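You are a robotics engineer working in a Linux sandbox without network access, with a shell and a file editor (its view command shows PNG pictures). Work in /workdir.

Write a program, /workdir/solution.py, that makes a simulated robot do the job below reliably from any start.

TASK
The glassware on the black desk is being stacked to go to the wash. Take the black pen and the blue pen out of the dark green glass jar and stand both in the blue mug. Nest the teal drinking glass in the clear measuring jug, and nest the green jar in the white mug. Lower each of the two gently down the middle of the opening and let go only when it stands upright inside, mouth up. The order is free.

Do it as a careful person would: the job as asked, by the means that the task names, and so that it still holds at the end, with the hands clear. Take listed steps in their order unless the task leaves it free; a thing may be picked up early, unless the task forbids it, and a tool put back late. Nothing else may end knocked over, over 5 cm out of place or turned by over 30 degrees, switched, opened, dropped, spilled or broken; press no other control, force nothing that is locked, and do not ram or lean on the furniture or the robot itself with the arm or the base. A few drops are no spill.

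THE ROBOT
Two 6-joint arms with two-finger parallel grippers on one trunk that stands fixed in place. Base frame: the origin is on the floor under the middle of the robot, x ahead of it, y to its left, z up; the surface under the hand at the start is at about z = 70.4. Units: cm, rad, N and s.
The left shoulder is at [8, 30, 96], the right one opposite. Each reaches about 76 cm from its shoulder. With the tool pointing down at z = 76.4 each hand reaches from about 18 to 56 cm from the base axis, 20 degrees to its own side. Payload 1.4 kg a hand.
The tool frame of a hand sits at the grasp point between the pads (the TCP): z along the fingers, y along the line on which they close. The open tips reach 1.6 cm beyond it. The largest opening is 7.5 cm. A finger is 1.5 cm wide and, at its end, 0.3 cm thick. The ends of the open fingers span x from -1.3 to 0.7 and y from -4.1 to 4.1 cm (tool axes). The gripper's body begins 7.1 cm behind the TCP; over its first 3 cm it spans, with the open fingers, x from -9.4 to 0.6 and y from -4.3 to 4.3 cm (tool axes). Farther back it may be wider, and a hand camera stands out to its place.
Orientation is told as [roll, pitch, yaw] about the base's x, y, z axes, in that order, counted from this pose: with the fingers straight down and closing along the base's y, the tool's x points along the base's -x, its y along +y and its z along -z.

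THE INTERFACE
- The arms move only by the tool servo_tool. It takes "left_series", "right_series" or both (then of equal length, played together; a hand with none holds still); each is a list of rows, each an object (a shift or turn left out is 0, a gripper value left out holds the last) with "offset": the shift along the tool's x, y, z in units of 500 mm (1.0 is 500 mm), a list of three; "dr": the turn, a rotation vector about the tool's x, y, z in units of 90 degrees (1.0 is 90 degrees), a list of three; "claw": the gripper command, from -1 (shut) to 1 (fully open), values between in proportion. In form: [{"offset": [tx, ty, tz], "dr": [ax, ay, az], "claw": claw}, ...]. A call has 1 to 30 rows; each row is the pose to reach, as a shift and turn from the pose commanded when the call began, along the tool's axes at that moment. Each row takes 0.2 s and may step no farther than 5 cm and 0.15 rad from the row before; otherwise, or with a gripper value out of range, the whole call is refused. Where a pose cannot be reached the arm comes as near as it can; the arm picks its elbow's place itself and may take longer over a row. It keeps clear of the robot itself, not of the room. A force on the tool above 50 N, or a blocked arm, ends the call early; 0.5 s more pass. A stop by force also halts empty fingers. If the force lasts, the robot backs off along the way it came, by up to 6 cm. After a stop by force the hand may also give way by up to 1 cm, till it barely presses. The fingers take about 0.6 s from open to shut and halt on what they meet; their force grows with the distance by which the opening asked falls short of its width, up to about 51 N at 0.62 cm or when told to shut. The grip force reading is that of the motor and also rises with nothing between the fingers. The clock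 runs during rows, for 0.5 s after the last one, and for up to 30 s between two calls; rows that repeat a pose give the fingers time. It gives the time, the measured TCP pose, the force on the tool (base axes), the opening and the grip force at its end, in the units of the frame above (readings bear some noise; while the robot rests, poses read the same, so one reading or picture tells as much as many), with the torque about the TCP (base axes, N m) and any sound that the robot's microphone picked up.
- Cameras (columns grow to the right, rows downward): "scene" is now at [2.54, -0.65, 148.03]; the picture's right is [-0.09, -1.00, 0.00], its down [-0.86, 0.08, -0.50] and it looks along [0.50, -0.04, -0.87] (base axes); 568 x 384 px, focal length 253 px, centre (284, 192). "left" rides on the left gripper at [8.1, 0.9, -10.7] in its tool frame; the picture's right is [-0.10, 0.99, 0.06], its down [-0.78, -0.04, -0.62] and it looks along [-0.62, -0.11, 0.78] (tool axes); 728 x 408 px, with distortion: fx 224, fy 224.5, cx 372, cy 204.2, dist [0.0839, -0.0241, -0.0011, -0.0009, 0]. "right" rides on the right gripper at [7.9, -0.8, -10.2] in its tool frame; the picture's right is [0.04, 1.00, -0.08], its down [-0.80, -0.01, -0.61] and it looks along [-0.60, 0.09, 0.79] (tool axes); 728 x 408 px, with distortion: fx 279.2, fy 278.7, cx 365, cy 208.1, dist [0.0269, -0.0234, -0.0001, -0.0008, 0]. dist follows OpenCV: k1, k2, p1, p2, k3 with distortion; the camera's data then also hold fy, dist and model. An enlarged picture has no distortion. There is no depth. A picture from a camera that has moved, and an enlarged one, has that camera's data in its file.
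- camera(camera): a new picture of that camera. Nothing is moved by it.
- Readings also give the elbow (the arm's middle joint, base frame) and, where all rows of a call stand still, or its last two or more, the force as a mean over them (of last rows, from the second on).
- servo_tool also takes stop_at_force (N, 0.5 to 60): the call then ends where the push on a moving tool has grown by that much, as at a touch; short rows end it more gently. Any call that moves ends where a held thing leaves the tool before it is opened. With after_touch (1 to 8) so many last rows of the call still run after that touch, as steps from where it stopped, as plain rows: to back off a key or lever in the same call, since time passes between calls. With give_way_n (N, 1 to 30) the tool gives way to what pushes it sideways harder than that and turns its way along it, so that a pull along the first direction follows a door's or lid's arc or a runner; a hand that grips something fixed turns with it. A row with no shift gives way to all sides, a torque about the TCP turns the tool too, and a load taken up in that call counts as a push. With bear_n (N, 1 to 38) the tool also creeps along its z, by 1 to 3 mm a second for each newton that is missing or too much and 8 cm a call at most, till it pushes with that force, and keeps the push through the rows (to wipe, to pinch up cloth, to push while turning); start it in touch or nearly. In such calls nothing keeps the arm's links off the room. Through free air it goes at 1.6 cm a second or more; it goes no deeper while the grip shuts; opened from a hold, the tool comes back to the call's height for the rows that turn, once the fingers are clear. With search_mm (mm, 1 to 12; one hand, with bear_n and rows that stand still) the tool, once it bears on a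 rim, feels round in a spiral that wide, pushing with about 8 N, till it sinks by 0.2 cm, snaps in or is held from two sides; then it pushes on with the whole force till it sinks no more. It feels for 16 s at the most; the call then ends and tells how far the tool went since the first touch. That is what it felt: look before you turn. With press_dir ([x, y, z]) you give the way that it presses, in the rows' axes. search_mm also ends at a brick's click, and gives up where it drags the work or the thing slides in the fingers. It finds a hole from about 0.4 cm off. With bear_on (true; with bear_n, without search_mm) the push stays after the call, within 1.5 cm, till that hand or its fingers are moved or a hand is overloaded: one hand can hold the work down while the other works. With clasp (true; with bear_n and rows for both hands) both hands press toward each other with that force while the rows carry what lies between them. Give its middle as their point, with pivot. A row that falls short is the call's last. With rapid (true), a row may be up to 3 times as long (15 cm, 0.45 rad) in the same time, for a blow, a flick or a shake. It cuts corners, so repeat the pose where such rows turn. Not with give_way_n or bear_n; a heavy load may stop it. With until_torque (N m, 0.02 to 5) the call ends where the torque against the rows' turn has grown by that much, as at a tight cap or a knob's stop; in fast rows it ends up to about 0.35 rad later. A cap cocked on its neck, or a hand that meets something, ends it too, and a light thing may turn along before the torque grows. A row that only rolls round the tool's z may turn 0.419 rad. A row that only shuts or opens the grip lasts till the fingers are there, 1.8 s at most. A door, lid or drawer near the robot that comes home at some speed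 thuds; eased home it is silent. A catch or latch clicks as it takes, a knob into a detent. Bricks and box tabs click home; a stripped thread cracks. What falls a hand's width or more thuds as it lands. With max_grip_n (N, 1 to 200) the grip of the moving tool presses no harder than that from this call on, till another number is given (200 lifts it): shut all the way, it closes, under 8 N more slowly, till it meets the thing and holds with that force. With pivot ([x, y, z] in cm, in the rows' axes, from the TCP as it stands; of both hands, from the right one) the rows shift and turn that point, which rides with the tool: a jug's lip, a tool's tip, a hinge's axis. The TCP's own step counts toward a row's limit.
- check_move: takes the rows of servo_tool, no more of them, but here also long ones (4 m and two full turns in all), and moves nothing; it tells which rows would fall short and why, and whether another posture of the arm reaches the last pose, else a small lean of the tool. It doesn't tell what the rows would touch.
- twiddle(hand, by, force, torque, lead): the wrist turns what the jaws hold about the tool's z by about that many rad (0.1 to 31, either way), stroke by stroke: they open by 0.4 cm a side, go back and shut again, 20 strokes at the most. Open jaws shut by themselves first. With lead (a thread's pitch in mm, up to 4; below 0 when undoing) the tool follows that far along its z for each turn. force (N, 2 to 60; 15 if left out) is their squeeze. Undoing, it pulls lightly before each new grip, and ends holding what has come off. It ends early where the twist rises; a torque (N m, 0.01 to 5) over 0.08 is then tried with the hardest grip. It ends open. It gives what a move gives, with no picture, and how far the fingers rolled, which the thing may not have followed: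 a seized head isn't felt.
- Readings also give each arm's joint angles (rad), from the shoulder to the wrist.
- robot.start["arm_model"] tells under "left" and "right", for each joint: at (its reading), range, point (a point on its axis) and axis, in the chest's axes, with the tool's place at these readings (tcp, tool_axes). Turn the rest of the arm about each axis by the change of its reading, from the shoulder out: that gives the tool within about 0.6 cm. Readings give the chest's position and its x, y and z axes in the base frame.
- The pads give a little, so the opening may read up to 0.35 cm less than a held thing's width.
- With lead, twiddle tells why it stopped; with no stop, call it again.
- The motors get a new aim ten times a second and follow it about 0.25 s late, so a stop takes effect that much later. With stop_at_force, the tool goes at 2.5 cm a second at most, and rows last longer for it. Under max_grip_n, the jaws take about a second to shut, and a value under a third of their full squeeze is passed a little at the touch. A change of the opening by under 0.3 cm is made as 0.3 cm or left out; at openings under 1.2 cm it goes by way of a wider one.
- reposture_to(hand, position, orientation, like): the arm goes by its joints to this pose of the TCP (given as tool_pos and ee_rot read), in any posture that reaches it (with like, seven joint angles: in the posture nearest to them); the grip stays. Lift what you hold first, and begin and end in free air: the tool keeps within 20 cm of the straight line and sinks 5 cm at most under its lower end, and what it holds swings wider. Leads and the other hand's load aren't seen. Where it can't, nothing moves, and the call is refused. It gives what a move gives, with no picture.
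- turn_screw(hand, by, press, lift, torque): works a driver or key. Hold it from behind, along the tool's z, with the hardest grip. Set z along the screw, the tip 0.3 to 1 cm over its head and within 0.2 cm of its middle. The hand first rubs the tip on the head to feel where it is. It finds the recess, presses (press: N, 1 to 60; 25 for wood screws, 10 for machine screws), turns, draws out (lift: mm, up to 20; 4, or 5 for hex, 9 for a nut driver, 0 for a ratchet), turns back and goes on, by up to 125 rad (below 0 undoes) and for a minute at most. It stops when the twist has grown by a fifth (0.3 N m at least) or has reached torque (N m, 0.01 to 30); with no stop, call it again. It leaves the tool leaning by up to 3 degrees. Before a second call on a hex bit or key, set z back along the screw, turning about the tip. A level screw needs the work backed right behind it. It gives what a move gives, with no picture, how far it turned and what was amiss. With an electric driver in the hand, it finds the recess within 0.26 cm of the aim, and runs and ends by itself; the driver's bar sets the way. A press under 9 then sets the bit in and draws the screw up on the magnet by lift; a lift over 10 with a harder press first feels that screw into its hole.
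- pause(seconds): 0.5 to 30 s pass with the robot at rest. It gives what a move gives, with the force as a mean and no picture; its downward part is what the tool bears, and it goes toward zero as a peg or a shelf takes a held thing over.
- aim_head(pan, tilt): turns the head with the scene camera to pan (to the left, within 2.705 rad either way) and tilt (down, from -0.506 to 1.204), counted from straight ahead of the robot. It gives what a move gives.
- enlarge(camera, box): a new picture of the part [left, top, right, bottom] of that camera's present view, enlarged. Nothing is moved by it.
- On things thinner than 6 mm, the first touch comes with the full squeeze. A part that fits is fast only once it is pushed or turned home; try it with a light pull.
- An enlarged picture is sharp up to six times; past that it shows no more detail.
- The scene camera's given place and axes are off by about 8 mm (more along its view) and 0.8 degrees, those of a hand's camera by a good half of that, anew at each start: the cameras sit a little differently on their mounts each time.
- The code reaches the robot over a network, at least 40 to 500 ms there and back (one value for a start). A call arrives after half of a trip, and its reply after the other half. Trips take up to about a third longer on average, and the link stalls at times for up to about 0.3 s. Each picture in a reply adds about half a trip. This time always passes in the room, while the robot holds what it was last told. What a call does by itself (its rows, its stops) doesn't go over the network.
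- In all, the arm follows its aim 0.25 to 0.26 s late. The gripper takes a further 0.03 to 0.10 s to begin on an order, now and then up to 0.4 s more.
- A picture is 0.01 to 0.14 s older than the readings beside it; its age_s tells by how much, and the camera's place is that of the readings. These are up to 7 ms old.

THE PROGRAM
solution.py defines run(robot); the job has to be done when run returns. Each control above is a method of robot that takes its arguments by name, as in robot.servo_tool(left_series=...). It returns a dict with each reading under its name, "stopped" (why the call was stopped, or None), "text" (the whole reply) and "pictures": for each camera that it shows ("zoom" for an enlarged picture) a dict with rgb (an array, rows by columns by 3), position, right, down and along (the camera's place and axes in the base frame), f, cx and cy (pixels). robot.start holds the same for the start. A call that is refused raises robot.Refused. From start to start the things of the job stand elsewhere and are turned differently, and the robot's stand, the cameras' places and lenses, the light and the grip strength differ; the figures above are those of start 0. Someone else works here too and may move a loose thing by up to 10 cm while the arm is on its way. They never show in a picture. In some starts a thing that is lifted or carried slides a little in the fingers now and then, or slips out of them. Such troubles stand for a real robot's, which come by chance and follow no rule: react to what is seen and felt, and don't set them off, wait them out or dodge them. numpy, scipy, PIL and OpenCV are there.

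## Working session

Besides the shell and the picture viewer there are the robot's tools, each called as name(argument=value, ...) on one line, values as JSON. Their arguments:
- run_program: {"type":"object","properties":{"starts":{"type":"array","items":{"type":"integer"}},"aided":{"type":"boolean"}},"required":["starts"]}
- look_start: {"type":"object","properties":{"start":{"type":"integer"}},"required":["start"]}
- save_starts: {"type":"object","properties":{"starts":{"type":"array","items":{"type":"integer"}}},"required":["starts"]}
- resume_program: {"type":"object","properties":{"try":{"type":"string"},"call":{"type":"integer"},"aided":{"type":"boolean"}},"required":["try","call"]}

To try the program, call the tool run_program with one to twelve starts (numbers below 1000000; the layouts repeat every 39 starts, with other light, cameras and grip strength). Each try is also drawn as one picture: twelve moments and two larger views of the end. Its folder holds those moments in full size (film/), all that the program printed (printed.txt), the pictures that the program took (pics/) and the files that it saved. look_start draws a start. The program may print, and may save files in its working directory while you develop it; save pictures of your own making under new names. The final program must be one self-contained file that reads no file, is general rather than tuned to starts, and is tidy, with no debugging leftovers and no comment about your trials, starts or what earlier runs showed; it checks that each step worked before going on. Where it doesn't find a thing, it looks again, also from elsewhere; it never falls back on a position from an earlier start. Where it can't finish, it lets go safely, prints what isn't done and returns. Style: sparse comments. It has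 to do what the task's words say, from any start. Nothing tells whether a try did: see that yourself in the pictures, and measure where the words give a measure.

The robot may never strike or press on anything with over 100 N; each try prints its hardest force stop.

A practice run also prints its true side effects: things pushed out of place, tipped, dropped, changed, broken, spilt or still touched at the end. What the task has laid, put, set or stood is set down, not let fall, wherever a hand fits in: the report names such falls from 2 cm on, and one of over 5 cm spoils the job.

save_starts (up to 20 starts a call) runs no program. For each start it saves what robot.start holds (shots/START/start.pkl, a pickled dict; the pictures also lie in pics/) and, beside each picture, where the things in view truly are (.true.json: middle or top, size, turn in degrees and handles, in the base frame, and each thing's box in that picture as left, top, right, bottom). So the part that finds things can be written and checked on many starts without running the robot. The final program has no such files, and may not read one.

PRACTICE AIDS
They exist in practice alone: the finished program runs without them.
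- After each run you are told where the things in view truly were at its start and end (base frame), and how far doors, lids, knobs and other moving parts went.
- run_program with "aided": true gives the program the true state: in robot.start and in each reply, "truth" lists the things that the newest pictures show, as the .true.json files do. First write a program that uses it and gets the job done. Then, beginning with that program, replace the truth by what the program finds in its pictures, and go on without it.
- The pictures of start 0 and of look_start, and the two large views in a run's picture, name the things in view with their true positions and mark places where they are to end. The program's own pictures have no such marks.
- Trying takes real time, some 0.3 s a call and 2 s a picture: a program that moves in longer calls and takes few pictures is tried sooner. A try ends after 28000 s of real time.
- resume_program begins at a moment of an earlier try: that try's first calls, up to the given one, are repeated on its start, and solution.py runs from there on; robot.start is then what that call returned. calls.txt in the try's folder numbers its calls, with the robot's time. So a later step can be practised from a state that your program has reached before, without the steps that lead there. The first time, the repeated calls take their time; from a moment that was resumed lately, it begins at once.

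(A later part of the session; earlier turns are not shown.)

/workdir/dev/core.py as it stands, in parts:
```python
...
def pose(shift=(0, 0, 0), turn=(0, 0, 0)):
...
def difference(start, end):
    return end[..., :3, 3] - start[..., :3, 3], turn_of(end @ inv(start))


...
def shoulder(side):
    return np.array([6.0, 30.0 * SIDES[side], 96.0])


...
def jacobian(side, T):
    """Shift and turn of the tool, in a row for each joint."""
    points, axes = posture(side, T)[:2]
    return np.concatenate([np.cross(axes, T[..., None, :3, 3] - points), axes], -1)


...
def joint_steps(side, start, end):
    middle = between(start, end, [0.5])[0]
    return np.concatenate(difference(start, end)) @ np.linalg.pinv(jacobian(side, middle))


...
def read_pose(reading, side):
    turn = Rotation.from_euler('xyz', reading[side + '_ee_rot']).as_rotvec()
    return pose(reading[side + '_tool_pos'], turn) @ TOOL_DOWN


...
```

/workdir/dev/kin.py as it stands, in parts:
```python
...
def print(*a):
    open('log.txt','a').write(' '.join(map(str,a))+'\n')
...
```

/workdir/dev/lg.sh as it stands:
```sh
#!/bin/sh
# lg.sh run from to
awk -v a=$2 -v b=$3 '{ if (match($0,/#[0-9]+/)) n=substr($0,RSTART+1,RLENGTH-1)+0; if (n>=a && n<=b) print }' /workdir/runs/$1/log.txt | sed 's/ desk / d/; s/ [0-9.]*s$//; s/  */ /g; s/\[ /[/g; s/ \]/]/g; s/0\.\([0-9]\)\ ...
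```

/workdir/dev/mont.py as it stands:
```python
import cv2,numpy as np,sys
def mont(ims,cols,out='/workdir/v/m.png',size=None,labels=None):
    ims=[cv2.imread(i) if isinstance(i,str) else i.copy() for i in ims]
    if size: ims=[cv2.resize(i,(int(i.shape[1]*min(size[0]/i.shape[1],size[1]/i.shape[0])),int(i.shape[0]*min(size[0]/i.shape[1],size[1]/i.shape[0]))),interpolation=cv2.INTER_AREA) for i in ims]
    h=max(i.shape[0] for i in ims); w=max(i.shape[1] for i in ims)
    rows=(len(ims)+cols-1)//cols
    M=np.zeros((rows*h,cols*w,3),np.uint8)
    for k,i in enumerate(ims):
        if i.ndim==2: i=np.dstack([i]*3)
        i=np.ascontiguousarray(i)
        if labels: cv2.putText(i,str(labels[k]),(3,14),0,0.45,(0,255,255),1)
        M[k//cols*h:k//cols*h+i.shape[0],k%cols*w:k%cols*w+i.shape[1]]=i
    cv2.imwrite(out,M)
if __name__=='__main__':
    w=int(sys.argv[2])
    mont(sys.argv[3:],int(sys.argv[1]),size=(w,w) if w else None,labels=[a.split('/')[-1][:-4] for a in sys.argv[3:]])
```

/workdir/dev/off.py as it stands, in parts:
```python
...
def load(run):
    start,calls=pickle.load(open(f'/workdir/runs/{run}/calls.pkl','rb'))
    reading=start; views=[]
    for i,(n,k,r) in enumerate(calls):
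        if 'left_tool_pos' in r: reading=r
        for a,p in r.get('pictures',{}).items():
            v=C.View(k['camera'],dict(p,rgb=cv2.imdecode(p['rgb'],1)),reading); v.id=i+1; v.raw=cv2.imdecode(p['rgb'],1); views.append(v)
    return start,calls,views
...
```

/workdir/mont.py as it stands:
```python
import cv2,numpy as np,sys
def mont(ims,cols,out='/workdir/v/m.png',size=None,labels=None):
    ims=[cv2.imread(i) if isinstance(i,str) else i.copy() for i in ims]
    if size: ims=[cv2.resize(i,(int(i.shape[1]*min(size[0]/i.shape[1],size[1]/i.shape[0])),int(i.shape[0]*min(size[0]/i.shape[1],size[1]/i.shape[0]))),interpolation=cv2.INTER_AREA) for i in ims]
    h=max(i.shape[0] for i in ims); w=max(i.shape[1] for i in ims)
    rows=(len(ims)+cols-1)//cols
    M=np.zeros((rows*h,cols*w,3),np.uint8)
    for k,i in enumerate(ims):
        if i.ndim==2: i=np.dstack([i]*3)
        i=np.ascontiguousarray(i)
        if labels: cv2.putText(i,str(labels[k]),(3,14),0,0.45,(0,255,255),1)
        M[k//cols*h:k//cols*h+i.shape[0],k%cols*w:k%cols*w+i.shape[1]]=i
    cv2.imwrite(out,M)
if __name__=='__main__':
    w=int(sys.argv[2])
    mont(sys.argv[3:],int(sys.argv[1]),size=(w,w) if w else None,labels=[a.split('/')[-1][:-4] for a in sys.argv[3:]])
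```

```bash
cd /workdir/dev; export OMP_NUM_THREADS=1 OPENBLAS_NUM_THREADS=1; sh lg.sh 028_start29 222 256 200 | grep -v -e 'obs #' -e 'saved job' | head -50; python3 - <<'E'
import pickle
s,c=pickle.load(open('../runs/028_start29/calls.pkl','rb'))
for i in range(240,250):
    r=c[i][2]; print(i+1,c[i][0],r.get('left_tool_pos'),r.get('left_ee_rot'),r.get('left_wrist_force'),r.get('left_joint angles'),r.get('left_grip_width'))
print(c[246][2]['text'][:700])
E
```

```text
 . #224 plan jar left 33.4 1.1 -1 2.4 0.0
 . #224 plan jar right 48.1 1.25 1 2.4 0.0
 route left [27. 32. 106.] [34. 21. 104.] [45. 5. 102.] [69. 0. 88.] head -0.73 pitch 1.10
 . #226 nudge 3 1 5 | 10 18 11 | 5 2 9 | -9 -2 -14 | -5 -3 -7 | 3 3 5 [-0.16 -0.08 -0.52]
 settled #226 left [0.16 0.08 0.52] [-0.3 -0.6 0.] F [-2.0, -0.1, 1.5]
 . #230 nudge 4 3 7 | 4 14 6 | 22 -2 30 | -46 -32 -27 | -3 -1 -9 | 2 1 5 [0.11 -0.1 0.13]
 . #231 nudge 1 4 4 | -9 -6 -17 | 24 44 8 | -15 -30 -11 | -1 -8 -2 | 1 2 4 [-0.15 0.17 -0.84]
 . #232 nudge -3 -3 -1 | -3 -3 -17 | -21 -11 -4 | 15 23 -0 | 6 3 7 | -1 -1 1 [-0.32 0.05 -0.58]
 . #233 nudge 0 -0 0 | -0 1 -16 | -10 -22 5 | -8 -8 -14 | 4 8 3 | -0 1 0 [0.23 -0.06 0.46]
 . #234 nudge 1 -0 1 | -1 -3 -14 | 13 6 25 | -0 0 -15 | -4 0 -8 | -1 -1 -1 [0.15 -0.03 0.41]
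 settled #234 left [-0.15 0.03 -0.41] [0.1 0.5 -0.2] F [6.7, -2.9, -0.6]
 . #235 nudge 0 2 0 | 13 9 14 | 23 45 -4 | -33 -48 2 | -2 -4 -6 | -0 -2 0 [-0.14 0.12 -0.45]
 . #235 descend [-0.14 0.12 -0.45] [0.14 0.04 0.81] [-7.9, 3.7, 1.7]
 . #236 nudge -1 -1 -0 | 19 20 14 | -5 -9 -2 | -14 -8 -12 | 1 -5 1 | 2 2 2 [-0.09 -0.06 -0.02]
 . #236 descend [-0.09 -0.06 -0.02] [-0.07 0.04 0.64] [-6.5, 2.9, 1.1]
 . #237 nudge 0 0 -0 | 16 27 5 | 17 9 14 | -35 -27 -18 | 4 1 7 | -0 1 0 [-0.12 -0.01 -0.56]
 . #237 descend [-0.12 -0.01 -0.56] [0.01 -0.12 0.61] [-8.0, 3.5, 1.4]
 . #238 nudge 0 0 -0 | -11 -3 -19 | 7 4 14 | -7 -14 -10 | 3 5 6 | -1 -2 0 [0.08 0.01 -0.28]
 . #239 nudge -0 -2 1 | -8 -5 -22 | 3 12 4 | 7 5 3 | -2 1 -2 | 1 1 1 [-0.21 0.03 -0.58]
 . #240 nudge 1 0 3 | -3 -5 -19 | -10 -5 -9 | 2 4 1 | -3 -1 -7 | -0 -0 1 [-0.12 0.01 -0.13]
 . #241 nudge 1 1 3 | 2 1 -3 | -4 -0 -14 | -3 -2 -10 | -2 -4 -6 | 0 1 -1 [-0.1 0.02 -0.12]
 . #242 nudge -0 -0 3 | 1 1 2 | -4 -14 -5 | -1 -5 -7 | 2 1 1 | -1 -0 -2 [0.23 -0.13 0.54]
 settled #242 left [-0.23 0.13 -0.54] [0.3 0.8 0.1] F [-8.3, 2.9, 0.8]
 grip #243 left 0 -> 0.26 56.1
 . #244 nudge -0 3 -0 | -13 -3 -18 | -10 -24 -9 | 23 53 4 | -0 -4 -1 | 0 0 4 [-0.22 0.22 -0.63]
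>> #245 the left arm fell short
>> #246 the left arm fell short
>> #247 the left arm fell short
>> #248 the left arm fell short
>> #249 the left arm fell short
>> #250 the left arm fell short
>> #251 the left arm fell short
>> #252 the left arm fell short
>> #253 the left arm fell short
>> #254 the left arm fell short
>> #255 the left arm fell short
>> #256 the left arm fell short
>> #256 Not done: green jar
END glass[44.57 -15.53 72.35 12.74] blue[57.8 1.56 71.92 9.97] white[42.22 2.32 71.92 9.94] jar[0. 0. 71.92 12.57] jug[44.29 -15.73 71.92 14.25] real
241 servo_tool [69.08, -0.61, 84.11] [0.005, -1.1, -0.764] [-2.0, 0.9, -0.8] [0.386, 1.234, 0.0, 0.801, 0.037, 1.239, -0.178] 3.96
242 servo_tool [69.4, -0.76, 84.77] [0.021, -1.117, -0.778] [-8.3, 2.9, 0.8] [0.386, 1.236, 0.0, 0.787, 0.03, 1.241, -0.178] 3.96
243 servo_tool [69.83, -0.8, 85.37] [0.039, -1.141, -0.784] [7.2, -2.4, 0.7] [0.386, 1.232, 0.0, 0.789, 0.005, 1.248, -0.171] 0.26
244 servo_tool [69.61, -0.58, 85.61] [0.012, -1.117, -0.761] [0.3, -0.8, -3.5] [0.382, 1.229, 0.0, 0.764, 0.058, 1.246, -0.171] 0.26
245 servo_tool [68.82, -0.35, 86.03] [-0.035, -1.061, -0.715] [10.4, -4.7, -5.7] [0.384, 1.218, 0.0, 0.726, 0.166, 1.25, -0.168] 0.26
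246 servo_tool [68.82, -0.34, 86.0] [-0.035, -1.061, -0.715] [8.5, -3.1, -6.2] [0.384, 1.218, 0.0, 0.726, 0.166, 1.25, -0.168] 0.26
247 servo_tool [68.82, -0.34, 86.0] [-0.035, -1.061, -0.715] [8.3, -3.9, -6.2] [0.384, 1.218, 0.0, 0.726, 0.166, 1.25, -0.168] 0.26
248 servo_tool [68.82, -0.34, 86.0] [-0.035, -1.061, -0.715] [8.4, -3.1, -5.6] [0.384, 1.218, 0.0, 0.726, 0.166, 1.25, -0.168] 0.26
249 servo_tool [68.82, -0.34, 86.0] [-0.035, -1.061, -0.715] [8.4, -3.4, -5.9] [0.384, 1.218, 0.0, 0.726, 0.166, 1.25, -0.168] 0.26
250 servo_tool [68.82, -0.34, 86.0] [-0.035, -1.061, -0.715] [8.6, -3.7, -6.3] [0.384, 1.218, 0.0, 0.726, 0.166, 1.25, -0.168] 0.26
clock: 425.1
left_tool_pos: [68.82, -0.34, 86.0]
left_ee_rot: [-0.035, -1.061, -0.715]
left_wrist_force: [8.3, -3.9, -6.2]
left_mean force: [9.12, -3.4, -5.91]
left_wrist_torque: [-0.11, 0.04, -0.06]
left_grip_width: 0.26
left_grip_force: 56.0
left_joint angles: [0.384, 1.218, 0.0, 0.726, 0.166, 1.25, -0.168]
left_elbow: [30.81, 20.0, 105.09]
right_tool_pos: [29.13, -23.21, 105.53]
right_ee_rot: [0.061, -0.562, 0.677]
right_wrist_force: [-2.0, -1.5, -2.6]
right_mean force: [-1.73, -0.94, -2.27]
right_wrist_torque: [-0.01, 0.03, 0.06]
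right_grip_width: 7.49
right_grip_force: 0.0
right_joint angles: [0.14, -0.363, 0.0, 1.857, 1.178, 1.241, -0.475]
right_elbow: [-1.3, -31.02, 120.71]
left joint
```

View /workdir/runs/028_start29/film.png

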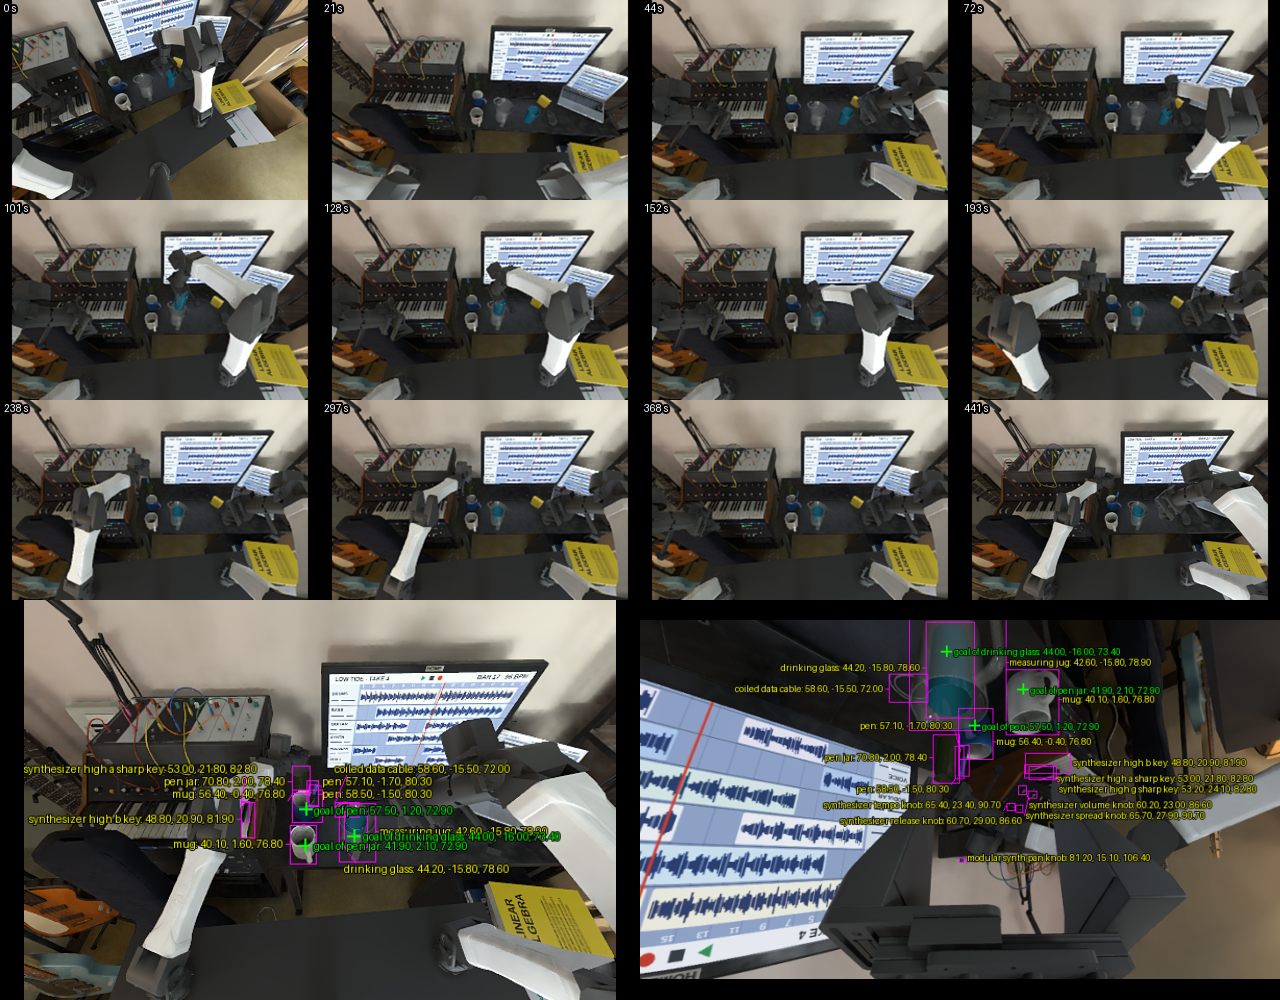

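```bash
cd /workdir/dev; export OMP_NUM_THREADS=1 OPENBLAS_NUM_THREADS=1; sed -n 1,62p ../src/a_geometry.py; sed -n 128,193p ../src/a_geometry.py; python3 - <<'E'
import pickle,numpy as np,core as C
np.set_printoptions(precision=3,suppress=True,linewidth=200)
s,c=pickle.load(open('../runs/028_start29/calls.pkl','rb'))
for i in (242,243,244,245):
    print(i+1,[np.r_[np.array(r['offset'])*50,np.array(r['dr'])*1.571].round(2).tolist() for r in c[i][1]['left_series']][-7:])
    print([l for l in c[i][2]['text'].split('\n') if not l.startswith(('left_','right_','chest','head','clock'))])
E
```

```text
"""Stack the glassware: pens into the blue mug, jar into the white mug, glass into the jug.

The outlines of the five vessels are fitted in every picture. One Kalman filter turns these fits
into the vessels' places and the errors of cameras and arms. Units: cm, rad, N. Poses are 4 x 4.
"""
from collections import namedtuple

import cv2
import numpy as np
from numpy.linalg import inv, norm
from scipy.spatial.transform import Rotation

SIDES = {'left': 1, 'right': -1}
UP = np.array([0.0, 0.0, 1.0])
TOOL_DOWN = np.diag([-1.0, 1.0, -1.0, 1.0])
FULL_OPENING, EMPTY = 7.5, 0.08
UPPER_ARM, FOREARM, WRIST_LINK = 26.4, 25.23, 7.4
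JOINT_GAINS = {'left': np.radians([-0.32, 0.29, -0.05, -0.19, -0.36, -0.23]),  # true less read, per rad
               'right': np.radians([-0.3, 0.2, -0.05, -0.23, -0.2, -0.37])}
JOINT_PLAY = np.array([0.4, 2.6, 1.4, 1.2, 0.7, 0.7]) / 1e4  # from friction, per cm of reach
JOINT_SAG = np.array([0, 2.2, 2.2, 5, 5, 5]) / 1e4  # under a vessel, per cm of lever

# Proportions, as fractions of the vessel's own height; then its usual height.
Shape = namedtuple('Shape', 'mouth lip foot heel wall floor height')
SHAPES = {
    'glass': Shape(0.279, 0.008, 0.239, 0.022, 0.025, 0.075, 13.1),
    'blue': Shape(0.419, 0.014, 0.395, 0.044, 0.046, 0.105, 9.5),
    'white': Shape(0.421, 0.013, 0.402, 0.046, 0.046, 0.105, 9.5),
    'jar': Shape(0.271, 0.015, 0.264, 0.019, 0.020, 0.075, 12.0),
    'jug': Shape(0.407, 0.004, 0.321, 0.030, 0.020, 0.030, 14.6),
}
MUG_HANDLE = np.array([(0.55, 0.84), (0.66, 0.79), (0.74, 0.68), (0.76, 0.55), (0.7, 0.39), (0.6, 0.25)])
JUG_HANDLE = np.array([(0.49, 0.91), (0.57, 0.9), (0.64, 0.85), (0.67, 0.7), (0.67, 0.5), (0.67, 0.3)])
HANDLES = {'blue': MUG_HANDLE, 'white': MUG_HANDLE, 'jug': JUG_HANDLE}  # radii and heights
HANDLE_WAYS = np.arange(48) * np.pi / 24
NAMES = {'glass': 'teal glass', 'blue': 'blue mug', 'jar': 'green jar', 'white': 'white mug',
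         'jug': 'measuring jug', 'blue pen': 'blue pen', 'black pen': 'black pen'}
NESTS = {'glass': 'jug', 'jar': 'white'}
PENS = ('blue pen', 'black pen')
PEN_LENGTH, PEN_RADIUS = 1.25, 0.04  # in jar heights
SYNTH_DESK = 77.6  # the synthesizer's measures hold for this desk height and scale with it


class Setback(Exception):
    """A step did not work as planned."""


class Impasse(Setback):
    """A step cannot work as everything stands now."""


# ---------------------------------------------------------------------------------- geometry

def vec(*parts):
    return np.stack(np.broadcast_arrays(*parts), -1).astype(float)


def unit(v):
    return v / (norm(v, axis=-1, keepdims=True) + 1e-12)


def grid(*axes):


def segment_gap(points, ends):
    way = ends[1] - ends[0]
    part = np.clip((points - ends[0]) @ way / (way @ way), 0, 1)
    return norm(points - ends[0] - part[..., None] * way, axis=-1)


# -------------------------------------------------------------------------------------- arms

Posture = namedtuple('Posture', 'points axes angles room')
CAMERA_BALL = 11


def other(side):
    return 'left' if side == 'right' else 'right'


def shoulder(side):
    return np.array([6.0, 30.0 * SIDES[side], 96.0])


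def posture(side, T):
    """Joint points, axes and angles, and the room left before a joint or the reach runs out."""
    wrist = apply(T, [[-4.4, 0, -16.63]])[..., 0, :]
    swing = bearing(wrist - shoulder(side))
    out, across = level(swing), level(swing + np.pi / 2)

    def ray(angle):
        return out * np.sin(angle)[..., None] + UP * np.cos(angle)[..., None]

    x, y, z = (T[..., :3, i] for i in range(3))
    dip = np.arctan2((z * out).sum(-1), z[..., 2]) % (2 * np.pi)
    root, knuckle = shoulder(side) + 2 * out, wrist - WRIST_LINK * ray(dip)
    span = norm(knuckle - root, axis=-1)
    bend = np.arccos(np.clip((span**2 - UPPER_ARM**2 - FOREARM**2) / (2 * UPPER_ARM * FOREARM),
                             -1, 1))
    lift = (np.arctan2(((knuckle - root) * out).sum(-1), (knuckle - root)[..., 2])
            - np.arctan2(FOREARM * np.sin(bend), UPPER_ARM + FOREARM * np.cos(bend)))
    top = ray(dip - np.pi / 2)
    yaw = np.arcsin(np.clip((z * across).sum(-1), -1, 1))
    roll = np.arctan2((y * top).sum(-1), -(x * top).sum(-1))
    room = np.min([(51.35 - span) / 6, 2.75 - bend, lift + 1.3, 1.8 - abs(swing),
                   1.52 - abs(dip - lift - bend - 0.24), 1.35 - abs(yaw), 2.0 - abs(roll),
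                   (((wrist - root) * out).sum(-1) - 3) / 20], axis=0)
    points = np.stack([root - 2 * out, root, root + UPPER_ARM * ray(lift), knuckle,
                       wrist + 7 * top, wrist], -2)
    axes = np.stack([UP + 0 * out, across, across, across, top, z], -2)
    return Posture(points, axes, vec(swing, lift, bend - 1.5, dip - lift - bend, yaw, roll), room)


def jacobian(side, T):
    """Shift and turn of the tool, in a row for each joint."""
    points, axes = posture(side, T)[:2]
    return np.concatenate([np.cross(axes, T[..., None, :3, 3] - points), axes], -1)


def turned(side, T, steps):
    return moved(T, *np.split(steps @ jacobian(side, T), 2))


def joint_steps(side, start, end):
    middle = between(start, end, [0.5])[0]
    return np.concatenate(difference(start, end)) @ np.linalg.pinv(jacobian(side, middle))


243 [[0.0, 0.0, 0.0, -0.0, 0.0, -0.0], [0.0, 0.0, 0.0, -0.0, 0.0, -0.0], [0.0, 0.0, 0.0, -0.0, 0.0, -0.0], [0.0, 0.0, 0.0, -0.0, 0.0, -0.0], [0.0, 0.0, 0.0, -0.0, 0.0, -0.0], [0.0, 0.0, 0.0, -0.0, 0.0, -0.0], [0.0, 0.0, 0.0, -0.0, 0.0, -0.0]]
["left joints allow a turn about the tool's z of: [1.745, -2.269]"]
244 [[-1.29, 0.12, -0.32, -0.0, -0.02, 0.01], [-2.3, 0.21, -0.58, -0.01, -0.04, 0.01], [-3.27, 0.27, -0.91, -0.01, -0.04, 0.02], [-3.66, 0.27, -1.1, -0.01, -0.04, 0.02]]
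["left joints allow a turn about the tool's z of: [1.745, -2.269]"]
245 [[0.16, 0.03, -0.06, -0.0, 0.01, -0.0], [-0.32, 0.06, -0.24, -0.01, 0.01, -0.0], [-0.84, 0.07, -0.41, -0.01, 0.0, -0.0], [-1.36, 0.08, -0.57, -0.01, -0.0, 0.0], [-1.88, 0.1, -0.74, -0.01, -0.01, 0.0], [-2.4, 0.11, -0.9, -0.01, -0.01, 0.0], [-2.92, 0.13, -1.06, -0.01, -0.01, 0.01]]
["left joints allow a turn about the tool's z of: [1.745, -2.269]"]
246 [[0.0, -0.0, -0.0, 0.0, -0.0, 0.0], [0.0, -0.0, -0.0, 0.0, -0.0, 0.0], [0.0, -0.0, -0.0, 0.0, -0.0, 0.0], [0.0, -0.0, -0.0, 0.0, -0.0, 0.0]]
["left joints allow a turn about the tool's z of: [1.745, -2.269]"]
```

```bash
cd /workdir/dev; export OMP_NUM_THREADS=1 OPENBLAS_NUM_THREADS=1; cat > lag.py <<'E'
"""lag.py run side from to: command chain against readings"""
import pickle,numpy as np,core as C,sys
np.set_printoptions(precision=1,suppress=True,linewidth=200)
def lags(run,side):
    s,c=pickle.load(open(f'../runs/{run}/calls.pkl','rb')); cmd=C.read_pose(s,side)
    for i,(n,k,r) in enumerate(c):
        if side+'_series' in k:
            row=k[side+'_series'][-1]; cmd=cmd@C.pose(np.array(row['offset'])*50,np.array(row['dr'])*np.pi/2); t=C.read_pose(r,side)
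            sh,tu=C.difference(t,cmd)
            if r['stopped'] or (max(C.norm(sh),32*C.norm(tu))>2.2 and 'out of reach' in r['text']): cmd=t
            yield i+1,sh,tu,C.joint_steps(side,t,cmd),r
if __name__=='__main__':
  if len(sys.argv)>2 and sys.argv[2] in C.SIDES:
    side=sys.argv[2]
    for i,sh,tu,j,r in lags(sys.argv[1],side):
        if int(sys.argv[3])<=i<=int(sys.argv[4]): print(i,sh,round(C.norm(tu)*32,1),(j*1000).round(),r[side+'_wrist_force'],r[side+'_wrist_torque'],r[side+'_tool_pos'],'OUT'*('out of reach' in r['text']))
  else:
    for run in sys.argv[1:]:
        print(run,[sorted([(round(float(max(C.norm(sh),32*C.norm(tu))),1),i) for i,sh,tu,j,r in lags(run,side)])[-2:] for side in C.SIDES])
E
python3 lag.py 028_start29 left 225 247; python3 lag.py $(cd ../runs; ls -d 028* 027* 021* 020*); python3 lag.py 028_start74 left 150 196
```

```text
225 [ 0.   0.1 -0.7] 0.2 [ 3. 10.  5. -9. -5.  3.] [-13.4, 5.5, -0.5] [-0.05, -0.04, 0.07] [68.95, -0.79, 89.18] 
226 [ 0.1  0.3 -0.9] 0.2 [  5.  11.   9. -14.  -7.   5.] [-2.0, -0.1, 1.5] [0.05, 0.09, 0.06] [68.82, -0.73, 87.92] 
230 [-0.1  0.4 -1.2] 0.3 [  7.   6.  31. -27.  -9.   5.] [-1.5, -0.1, 1.2] [0.02, 0.06, 0.01] [69.27, -0.72, 87.67] 
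231 [0.3 0.2 1. ] 0.7 [  4. -17.   8. -11.  -2.   4.] [8.4, -3.5, -0.8] [0.0, 0.05, 0.03] [69.02, -0.45, 86.7] 
232 [ 0.2 -0.   1.3] 0.7 [ -1. -17.  -4.  -0.   7.   1.] [-5.6, 2.2, -1.5] [-0.05, -0.05, 0.01] [68.84, -0.57, 86.95] 
233 [ 0.2 -0.   1.1] 0.8 [  0. -16.   5. -14.   3.   0.] [-7.6, 2.6, -2.5] [-0.03, -0.01, 0.01] [69.39, -0.68, 88.0] 
234 [-0.1  0.   0.2] 0.3 [  1. -14.  25. -15.  -8.  -1.] [6.7, -2.9, -0.6] [-0.03, 0.02, 0.03] [69.31, -0.65, 87.94] 
235 [-0.1 -0.  -0.8] 0.4 [ 0. 14. -4.  2. -6.  0.] [-7.9, 3.7, 1.7] [0.03, -0.15, -0.02] [69.13, -0.52, 86.25] 
236 [ 0.1 -0.  -0.6] 0.1 [ -0.  14.  -2. -12.   1.   2.] [-6.5, 2.9, 1.1] [0.01, 0.07, -0.02] [69.13, -0.7, 85.44] 
237 [-0.   0.1 -0.6] 0.2 [ -0.   5.  14. -18.   7.   0.] [-8.0, 3.5, 1.4] [-0.03, 0.05, -0.02] [69.06, -0.64, 83.67] 
238 [0.1 0.  0.9] 0.5 [ -0. -19.  14. -10.   6.   0.] [-0.5, 0.9, -0.3] [0.03, -0.02, 0.02] [69.26, -0.62, 83.95] 
239 [ 0.1 -0.   1.3] 0.5 [  1. -22.   4.   3.  -2.   1.] [4.3, -0.5, -2.8] [-0.06, -0.05, -0.01] [68.97, -0.6, 83.65] 
240 [ 0.3 -0.1  1.6] 0.9 [  3. -19.  -9.   1.  -7.   1.] [2.6, -0.5, -2.6] [0.01, -0.02, 0.0] [69.06, -0.62, 84.1] 
241 [ 0.5 -0.1  1.1] 0.9 [  3.  -3. -14. -10.  -6.  -1.] [-2.0, 0.9, -0.8] [0.01, 0.06, 0.04] [69.08, -0.61, 84.11] 
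242 [0.3 0.1 0.2] 0.3 [ 3.  2. -5. -7.  1. -2.] [-8.3, 2.9, 0.8] [0.0, -0.05, 0.02] [69.4, -0.76, 84.77] 
243 [-0.2  0.2 -0.4] 0.5 [ 2.  3. -5. 18. -7.  5.] [7.2, -2.4, 0.7] [0.02, 0.14, -0.01] [69.83, -0.8, 85.37] 
244 [ 0.6 -0.3  3.2] 1.9 [ -0. -33. -18.  -6.  -2.   4.] [0.3, -0.8, -3.5] [-0.1, -0.11, 0.05] [69.61, -0.58, 85.61] 
245 [ 1.6 -0.6  5.9] 4.3 [ -1. -47. -41. -43.   3.   8.] [10.4, -4.7, -5.7] [-0.1, 0.04, -0.03] [68.82, -0.35, 86.03] 
246 [ 1.6 -0.6  5.9] 4.3 [ -1. -47. -42. -42.   3.   8.] [8.5, -3.1, -6.2] [-0.11, 0.1, -0.02] [68.82, -0.34, 86.0] 
247 [ 1.6 -0.6  5.9] 4.3 [ -1. -47. -42. -42.   3.   8.] [8.3, -3.9, -6.2] [-0.11, 0.04, -0.06] [68.82, -0.34, 86.0] 
020_start12 [[(2.3, 229), (3.1, 230)], [(1.6, 56), (1.7, 55)]]
020_start13 [[(2.0, 251), (2.0, 252)], [(1.1, 67), (1.1, 72)]]
020_start14 [[(3.2, 228), (3.7, 229)], [(1.6, 49), (1.6, 50)]]
020_start4 [[(1.6, 147), (1.6, 196)], [(4.3, 271), (4.4, 260)]]
020_start5 [[(4.0, 218), (29.9, 225)], [(1.5, 50), (1.6, 51)]]
020_start7 [[(3.2, 227), (3.4, 259)], [(2.0, 271), (2.1, 342)]]
156 [-17.6 -10.5   4.7] 13.4 [ 0.  0. -0.  0. -0. -0.] [-0.2, -0.4, 0.3] [-0.03, -0.01, 0.02] [46.85, 54.41, 88.42] 
157 [0. 0. 0.] 0.0 [-0.  0. -0.  0.  0. -0.] [0.8, 0.5, -0.6] [-0.05, 0.02, -0.03] [46.84, 54.41, 88.42] 
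158 [0. 0. 0.] 0.0 [-0.  0. -0.  0.  0. -0.] [-1.3, -0.4, -0.5] [-0.01, -0.02, -0.04] [46.84, 54.41, 88.42] 
159 [0.3 0.1 0.9] 0.7 [ -2. -16.  -6.   1.   3.  -1.] [1.9, 0.1, -3.0] [0.04, -0.04, 0.03] [46.88, 54.48, 88.82] 
160 [0.2 0.1 0.9] 0.5 [ -1. -10. -17.  12.   1.  -0.] [0.4, 1.3, -2.5] [0.03, -0.04, -0.05] [46.86, 54.44, 90.49] 
161 [-0.   0.1  0.3] 0.1 [  3.   3. -15.  10.  -1.   4.] [-1.4, -1.8, -4.9] [0.07, -0.04, -0.03] [22.98, 41.99, 105.44] 
162 [-0.1  0.1  0.2] 0.1 [ 5.  1. -8.  6. -1.  4.] [0.0, -0.5, -0.1] [-0.02, -0.02, 0.01] [23.02, 41.96, 105.58] 
169 [-0.3 -0.1 -1.1] 0.9 [ 4. 23. -2.  4. -9.  3.] [-4.0, -3.2, 1.5] [0.02, 0.05, 0.05] [47.79, 57.53, 86.55] 
170 [-0.8 -0.7 -2. ] 1.9 [  3.  31.  12.  14. -17.   1.] [-3.5, -2.9, 3.8] [0.03, 0.04, 0.04] [48.06, 58.08, 86.45] 
171 [-1.3 -1.5 -2.8] 3.2 [ -2.  40.  22.  34. -26.  -2.] [-5.5, -3.7, 4.9] [0.1, -0.06, 0.06] [48.09, 58.26, 86.32] 
172 [-1.9 -2.3 -3.6] 4.5 [ -5.  50.  30.  55. -35. -10.] [-3.6, -1.5, 6.3] [0.19, 0.0, 0.04] [48.06, 58.22, 86.25] 
173 [-2.4 -3.1 -4.4] 5.8 [ -9.  60.  37.  76. -44. -15.] [-0.6, 1.4, 9.6] [0.23, 0.06, 0.06] [48.05, 58.25, 86.2] 
174 [-0.2 -0.6 -0. ] 0.9 [ -3.  -2.  -2.  26. -14.  -7.] [-0.5, 0.7, 0.1] [0.16, 0.05, 0.02] [47.6, 56.95, 86.68] 
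175 [0.1 0.5 0.8] 0.7 [  6. -11.  -9.   0.   4.   1.] [-5.0, -2.5, -3.3] [0.0, -0.13, -0.1] [47.12, 57.22, 89.47] 
176 [ 0.  -0.1  0.4] 0.4 [  1.  -3. -12.   8.  -7.   9.] [0.2, -1.3, -2.4] [0.01, -0.04, 0.07] [27.63, 42.04, 105.52] 
177 [ 0.  -0.   0.3] 0.3 [ 0. -4. -7.  3. -3.  5.] [0.2, -0.8, -1.4] [-0.01, -0.06, 0.03] [27.63, 41.99, 105.64] 
185 [ 0.1  0.4 -0.3] 0.1 [  5.  15. -12.  -4.  -2.   6.] [-3.7, -3.3, 0.7] [-0.01, 0.06, 0.06] [47.49, 57.04, 85.69] 
186 [ 0.1  0.2 -0.3] 0.2 [ 3. 12. -6. -7. -3.  7.] [-4.6, -3.6, 0.9] [0.02, 0.04, 0.03] [47.66, 57.58, 85.4] 
190 [-0.3  0.1 -0.8] 0.6 [ 6. 16.  1.  1. -4.  7.] [2.3, -0.5, 1.2] [0.01, 0.09, 0.09] [47.6, 57.75, 84.66] 
191 [-0.2  0.  -0.6] 0.3 [ 3. 12.  3. -5. -3.  5.] [-1.1, -0.9, 0.7] [0.03, 0.02, 0.02] [47.4, 57.8, 83.31] 
192 [-0.2 -0.1 -0.8] 0.3 [  2.  10.  13. -15.  -2.  -1.] [-0.3, 0.8, 1.8] [0.01, 0.05, -0.02] [47.58, 57.74, 82.47] 
193 [-0.3 -0.1 -0.7] 0.4 [ 2. 10.  9. -8. -3. -2.] [1.3, 1.0, 2.4] [-0.03, 0.06, -0.07] [47.47, 57.82, 81.16] 
194 [-1.3  0.  -1.3] 1.8 [ 4. 12. 18. 13. 32.  9.] [0.8, 1.0, 3.8] [-0.24, -0.13, -0.08] [48.53, 57.72, 81.75] 
195 [-1.4 -0.  -1.3] 1.8 [ 4. 14. 16. 18. 30. 11.] [1.4, 0.8, 3.5] [-0.23, -0.07, -0.03] [48.57, 57.77, 81.79] 
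196 [-0.8 -0.1 -0.9] 1.1 [ 5. 14.  2. 18.  6.  8.] [0.6, -0.7, 1.2] [-0.05, -0.07, 0.0] [47.97, 57.81, 81.36] Traceback (most recent call last):
  File "/workdir/dev/lag.py", line 19, in <module>
    print(run,[sorted([(round(float(max(C.norm(sh),32*C.norm(tu))),1),i) for i,sh,tu,j,r in lags(run,side)])[-2:] for side in C.SIDES])
                                                                                            ~~~~^^^^^^^^^^
  File "/workdir/dev/lag.py", line 5, in lags
    s,c=pickle.load(open(f'../runs/{run}/calls.pkl','rb')); cmd=C.read_pose(s,side)
                    ~~~~^^^^^^^^^^^^^^^^^^^^^^^^^^^^^^^^^
FileNotFoundError: [Errno 2] No such file or directory: '../runs/021_start54/calls.pkl'
```

```bash
cd /workdir/dev; export OMP_NUM_THREADS=1 OPENBLAS_NUM_THREADS=1; cat > wt.py <<'E'
import sys,numpy as np,core as C,os
from lag import lags
for run in sys.argv[1:]:
    if not os.path.exists(f'../runs/{run}/calls.pkl'): continue
    out=[]
    for side in C.SIDES:
        L=list(lags(run,side)); k=0
        while k<len(L)-3:
            r=L[k][4]
            if r[side+'_grip_force']>35 and .1<r[side+'_grip_width']<1.5:
                while k+1<len(L) and C.norm(np.subtract(L[k+1][4][side+'_tool_pos'],L[k][4][side+'_tool_pos'])+L[k+1][1]-L[k][1])<.01: k+=1
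                e=k
                while e+1<len(L) and L[e+1][4][side+'_grip_force']>20 and L[e+1][4][side+'_grip_width']>.1: e+=1
                if e-k>=2:
                    ws=[]
                    for m in range(k+1,e+1):
                        t=C.read_pose(L[m][4],side); J=C.jacobian(side,t)[:,2]; sag=C.JOINT_SAG*J; us=C.JOINT_PLAY*C.norm(t[:3,3]-C.shoulder(side))
                        went=C.joint_steps(side,C.read_pose(L[m-1][4],side),t)
                        ws.append(((L[m][3]-us*np.sign(went))@J/(sag@J),C.norm(t[:3,3]-C.shoulder(side)),t[2,3]-L[k][4][side+'_tool_pos'][2],sag@J))
                    out.append(f'{side[0]} reach {ws[1][1]:.0f} sag {ws[1][3]:.1f} rose {ws[0][2]:.1f} {ws[1][2]:.1f} w {ws[1][0]:.1f} later {np.median([w[0] for w in ws[3:-2]] or [0]):.1f}')
                k=e
            k+=1
    print(run,' | '.join(out),flush=True)
E
python3 wt.py $(cd ../runs; ls -d 028* 027* 020* 018* 017*); sh lg.sh 028_start70 185 215 170 | grep -v -e nudge -e route | head -40
```

```text
017_start11 l reach 65 sag 1.3 rose 0.1 3.2 w 1.3 later 1.2
017_start30 
018_start1 l reach 55 sag 0.9 rose 0.6 3.8 w 0.7 later 0.7 | l reach 68 sag 1.5 rose 1.0 3.0 w 1.1 later 2.2
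018_start17 l reach 55 sag 0.8 rose 1.3 3.5 w 0.9 later 0.6 | r reach 41 sag 0.5 rose 0.8 3.5 w 1.6 later 1.2
018_start21 r reach 42 sag 0.6 rose 0.8 3.2 w 1.4 later 1.1
018_start36 r reach 32 sag 0.5 rose 0.1 3.0 w 3.6 later 3.4
018_start8 r reach 44 sag 0.7 rose 0.5 3.5 w 1.4 later 1.3 | r reach 70 sag 1.6 rose 2.4 3.4 w 0.7 later 0.8
018_start9 l reach 70 sag 1.6 rose 0.3 3.7 w 0.8 later 1.9 | r reach 41 sag 0.6 rose 0.5 3.6 w 1.5 later 1.2
020_start12 l reach 60 sag 1.0 rose 0.8 2.8 w 1.7 later 1.5 | r reach 38 sag 0.4 rose 0.5 3.5 w 2.0 later 1.4
020_start13 l reach 59 sag 1.0 rose 0.5 3.0 w 1.7 later 1.4 | r reach 35 sag 0.4 rose 0.7 3.5 w 1.2 later 0.7
020_start14 l reach 72 sag 1.7 rose 0.2 3.3 w 1.1 later 1.4 | r reach 45 sag 0.6 rose 0.7 3.5 w 1.3 later 1.0
020_start4 r reach 41 sag 0.6 rose 0.7 3.5 w 1.6 later 1.3 | r reach 67 sag 1.5 rose 0.4 2.2 w 1.6 later 2.3
020_start5 l reach 60 sag 1.0 rose 0.3 2.4 w 2.3 later 0.0 | l reach 58 sag 0.9 rose 0.1 2.8 w 2.4 later 1.8 | r reach 35 sag 0.4 rose 0.5 3.4 w 2.2 later 1.6
020_start7 l reach 68 sag 1.5 rose 0.2 2.8 w 1.2 later 2.0 | r reach 41 sag 0.5 rose 0.7 3.3 w 1.7 later 1.7
027_start22 l reach 63 sag 1.1 rose 0.8 2.5 w 1.3 later 1.2 | r reach 28 sag 0.3 rose 0.7 3.5 w 1.7 later 1.3
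027_start26 l reach 57 sag 0.9 rose 0.6 4.0 w 0.4 later 0.4 | l reach 56 sag 0.8 rose 0.8 3.5 w 0.5 later 0.3
027_start31 r reach 33 sag 0.3 rose 0.8 3.5 w 1.4 later 0.7 | r reach 69 sag 1.5 rose 0.2 2.5 w 1.4 later 1.5
027_start35 l reach 50 sag 0.7 rose 0.4 3.2 w 1.6 later 1.6 | l reach 53 sag 0.7 rose 0.5 3.5 w 1.3 later 0.7
028_start27 l reach 69 sag 1.6 rose 0.2 2.9 w 3.2 later 2.5 | r reach 38 sag 0.6 rose 0.7 3.5 w 1.2 later 1.0
028_start29 l reach 70 sag 1.6 rose 0.2 0.7 w 2.7 later 4.3 | r reach 36 sag 0.4 rose 0.8 3.4 w 1.4 later 0.8
028_start70 l reach 62 sag 1.1 rose 0.6 3.4 w 1.1 later 1.4 | r reach 33 sag 0.3 rose 0.9 3.6 w 1.0 later 0.6
028_start74 l reach 50 sag 0.7 rose 1.1 3.5 w 1.2 later 1.1 | l reach 53 sag 0.8 rose 0.9 3.5 w 1.2 later 0.0 | l reach 51 sag 0.8 rose 0.7 3.6 w 1.1 later 0.8 | l reach 41 sag 0.5 rose -2.3 -3.1 w -0.1 later 0.0
 obs #185 right f609 glass:.93/14 blue:.89/47 white:.97/36 jar:.56/39 jug:1.00/14 d70.59 [-0.1 0.5 -0.1 -0.2 -0. 0.7]
 obs #186 left f232 glass:.96/48 blue:.96/56 white:1.00/19 jar:.61/38 jug:.71/48 d70.58 [0.5 -0.1 0.3 0.3 0.1 -0.2]
 . #186 held jar [-0.11 -0.29 8.43] [-0.96 0.81 0.] [-0.05 -0.22 -0.06 0. 0. 10.8] 0.49
 settled #188 left [0.05 -0.06 0.08] [-0.1 -0. 0.1] F [0.4, -0.1, -2.9]
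 obs #189 scene f1209 blue:.83/36 white:.97/37 jar:.77/35 d70.58
 obs #190 right f613 glass:.86/14 blue:.85/47 white:.95/37 jar:.50/40 jug:1.00/14 d70.58 [-0.1 0.4 -0.2 -0.2 -0.1 0.7]
 obs #191 left f232 glass:.94/48 blue:.95/56 white:1.00/19 jar:.54/39 jug:.50/48 d70.57 [0.6 0.2 0.3 0.3 0.1 -0.1]
 . #191 confirm ['jar', 'white'] 0 (np.float64(0.7596153846153846), [])
 obs #189 scene f1209 blue:.83/36 white:.97/37 jar:.83/35 d70.58
 obs #190 right f613 glass:.93/14 blue:.85/47 white:.95/37 jar:.40/40 jug:1.00/14 d70.58 [-0.1 0.4 -0.2 -0.2 -0.1 0.7]
 obs #191 left f232 glass:.98/48 blue:.95/56 white:.95/20 jar:.21/38 jug:.67/48 d70.58 [0.7 0.4 0.3 0.4 0.2 0.3]
 . #191 confirm ['jar', 'white'] 0.5 (np.float64(-0.3425), ['jar'])
 obs #189 scene f1209 blue:.83/36 white:.97/37 jar:.86/35 d70.58
 obs #190 right f613 glass:.86/14 blue:.85/47 white:.92/37 jar:.42/40 jug:1.00/14 d70.58 [-0.2 0.4 -0.2 -0.2 -0.2 0.7]
 obs #191 left f232 glass:.96/48 blue:.95/56 white:.95/19 jar:.21/38 jug:.67/48 d70.58 [0.8 0.4 0.3 0.4 0.3 0.3]
 . #191 confirm ['jar', 'white'] 1 (np.float64(0.6308212560386472), [])
 . #191 held jar [0.32 0.42 8.31] [1.12 -1.64 0.] [0.16 0.09 -0.05 0.03 -0.02 10.8] 0.49
 . #192 descend [0.07 0.07 0.08] [-0.52 0.46 -0.43] [-4.6, 0.4, -1.3]
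 . #193 descend [0.01 -0.04 0.05] [-0.5 0.41 -0.32] [-0.7, 0.2, 0.1]
 . #194 descend [0.37 -0.28 0.47] [-0.13 0.13 0.17] [-1.3, 0.3, 3.2]
 . #195 descend [0.35 -0.41 0.41] [0.23 -0.3 0.6] [-1.3, 2.0, 1.7]
 obs #196 scene f1258 blue:.77/31 white:.12/33 jar:.58/26 d70.58
 obs #197 right f647 glass:.93/14 blue:.93/46 white:.24/34 jar:.39/23 jug:1.00/14 d70.58 [-0.1 0.5 -0.2 -0.2 -0.1 0.7]
 obs #198 left f232 glass:.94/48 blue:1.00/56 white:.50/20 jar:.54/35 jug:.69/48 d70.56 [0.6 0. 0.5 -0. 0.1 -0.]
 . #198 confirm ['jar', 'white'] 0 (np.float64(-0.622093023255814), ['white'])
 obs #196 scene f1258 blue:.81/32 white:.95/37 jar:.76/34 d70.57
 obs #197 right f647 glass:.93/14 blue:.93/46 white:.94/35 jar:.32/25 jug:1.00/14 d70.57 [-0.2 0.5 -0.1 -0.3 -0.1 0.6]
 obs #198 left f232 glass:.96/48 blue:.98/56 white:.95/22 jar:.23/26 jug:.69/48 d70.57 [0.7 -0. 0.5 -0.1 -0. -0.]
 . #198 confirm ['jar', 'white'] 0.5 (np.float64(0.6866666666666666), [])
 obs #196 scene f1258 blue:.81/32 white:.95/37 jar:.76/34 d70.57
 obs #197 right f647 glass:.93/14 blue:.93/46 white:.94/34 jar:.38/24 jug:1.00/14 d70.57 [-0.3 0.5 -0.1 -0.3 -0.2 0.6]
 obs #198 left f232 glass:.96/48 blue:.96/56 white:.95/21 jar:.23/26 jug:.71/48 d70.57 [0.7 -0. 0.5 -0.1 -0. -0.1]
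 . #198 confirm ['jar', 'white'] 1 (np.float64(0.6631638418079095), [])
 . #198 held jar [0.91 0.02 6.59] [-1.52 -4.2 0.] [0.75 0.3 -0.06 0.04 -0.07 10.8] 0.49
 . #199 descend [0.72 -0.24 0.41] [0.09 -0.13 0.2] [0.3, 0.3, 0.2]
 . #200 descend [-0.22 0.33 -0.19] [0.19 0.22 0.3] [-0.7, 0.7, 0.7]
 obs #201 scene f1406 blue:.65/26 white:.35/37 jar:.72/18 d70.57
 obs #202 right f706 glass:1.00/14 blue:.91/46 white:.09/33 jar:.42/19 jug:.93/15 d70.57 [-0.3 0.5 -0.2 -0.2 -0.2 0.6]
 obs #203 left f232 glass:.92/48 blue:1.00/51 white:.18/33 jar:.44/16 jug:.67/48 d70.59 [0.8 0.2 0.5 0.2 -0.2 0.1]
 . #203 confirm ['jar', 'white'] 0 (np.float64(-0.6815286624203822), ['white'])
```

```bash
cd /workdir/dev; export OMP_NUM_THREADS=1 OPENBLAS_NUM_THREADS=1; sh lg.sh 028_start70 150 186 170 | grep -e held -e 'jar:' -e grip | sed 's/glass:[^ ]* //; s/jug:[^ ]* //; s/blue:[^ ]* //; s/ d70.*//' | awk '{printf "%s;", $0} /held/{print ""}' | cut -c1-420; R=../runs/028_start70/v; python3 mont.py 3 600 $R/184.jpg $R/185.jpg $R/186.jpg $R/196.jpg $R/197.jpg $R/198.jpg; sed -n '/def contrast/,/def handle_ev/p' ../src/b_pictures.py | head -70
```

```text
 obs #152 left f245 jar:.82/38; obs #155 scene f1149 white:1.00/36 jar:.69/35; obs #156 right f575 white:.97/39 jar:.59/39; obs #157 left f232 white:1.00/18 jar:.68/38; . #157 held jar [-0.17 0.3 9.72] [1.54 1.87 -0.] [-0.2 -0.2 -0.05 -0. 0.01 10.8] 0.49;
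 obs #159 scene f1125 white:.97/36 jar:.61/36; obs #160 right f590 white:.97/39 jar:.56/39; obs #161 left f232 white:1.00/18 jar:.68/38; . #161 held jar [-0.19 0.32 9.74] [1.85 1.81 -0.] [-0.21 -0.19 -0.04 0. 0.01 10.81] 0.49;
 obs #164 scene f1199 white:.97/37 jar:.60/35; obs #165 right f613 white:.94/36 jar:.49/39; obs #166 left f232 white:1.00/19 jar:.53/38; obs #164 scene f1199 white:.97/37 jar:.67/36; obs #165 right f613 white:.95/37 jar:.41/39; obs #166 left f232 white:1.00/19 jar:.53/38; obs #164 scene f1199 white:.97/37 jar:.75/36; obs #165 right f613 white:.97/36 jar:.53/40; obs #166 left f232 white:.95/19 jar:.53/38; . #166 held 
 obs #171 scene f1199 white:.97/37 jar:.65/37; obs #172 right f613 white:.95/37 jar:.62/39; obs #173 left f232 white:1.00/21 jar:.63/38; . #173 held jar [-0.23 -0.04 8.31] [-0.16 1.04 0.] [-0.11 -0.2 -0.06 0.01 0.01 10.81] 0.49;
 obs #178 scene f1199 white:.97/37 jar:.71/35; obs #179 right f613 white:.95/37 jar:.38/39; obs #180 left f232 white:1.00/19 jar:.58/38; obs #178 scene f1199 white:.97/37 jar:.83/35; obs #179 right f613 white:.95/37 jar:.40/40; obs #180 left f232 white:.94/18 jar:.13/38; obs #178 scene f1199 white:.97/37 jar:.83/35; obs #179 right f613 white:.95/37 jar:.42/40; obs #180 left f232 white:.94/18 jar:.29/38; . #180 held j
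 obs #184 scene f1189 white:1.00/37 jar:.59/37; obs #185 right f609 white:.97/36 jar:.56/39; obs #186 left f232 white:1.00/19 jar:.61/38; . #186 held jar [-0.11 -0.29 8.43] [-0.96 0.81 0.] [-0.05 -0.22 -0.06 0. 0. 10.8] 0.49;
    def contrast(self, kind, part, pixels, outward):
        """How much more like the vessel the picture is inside an edge than outside."""
        def step(name):
            return self.colour(name, pixels - outward) - self.colour(name, pixels + outward)

        value = step(kind)
        if kind == 'blue':
            value = np.select([part == 0, part == 3], [np.maximum(value, step('white')), -value], value)
        return np.clip(value, -0.3, 1)

    def top_colours(self, kind):
        """How much like the vessel the picture is at spots all over its top part."""
        angles, radii, highs = grid(np.arange(12) * np.pi / 6, (0.4, 0.8), (0.8, 0.88, 0.96))
        points = apply(self.frames[kind], level(angles) * SHAPES[kind].mouth * radii[:, None] + vec(0, 0, highs))
        pixels = self.project(points)
        return self.colour(kind, pixels)[self.shows(pixels) & (self.unhidden(points, kind) | (kind == 'glass'))]

    def handle_evidence(self, kind):
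```

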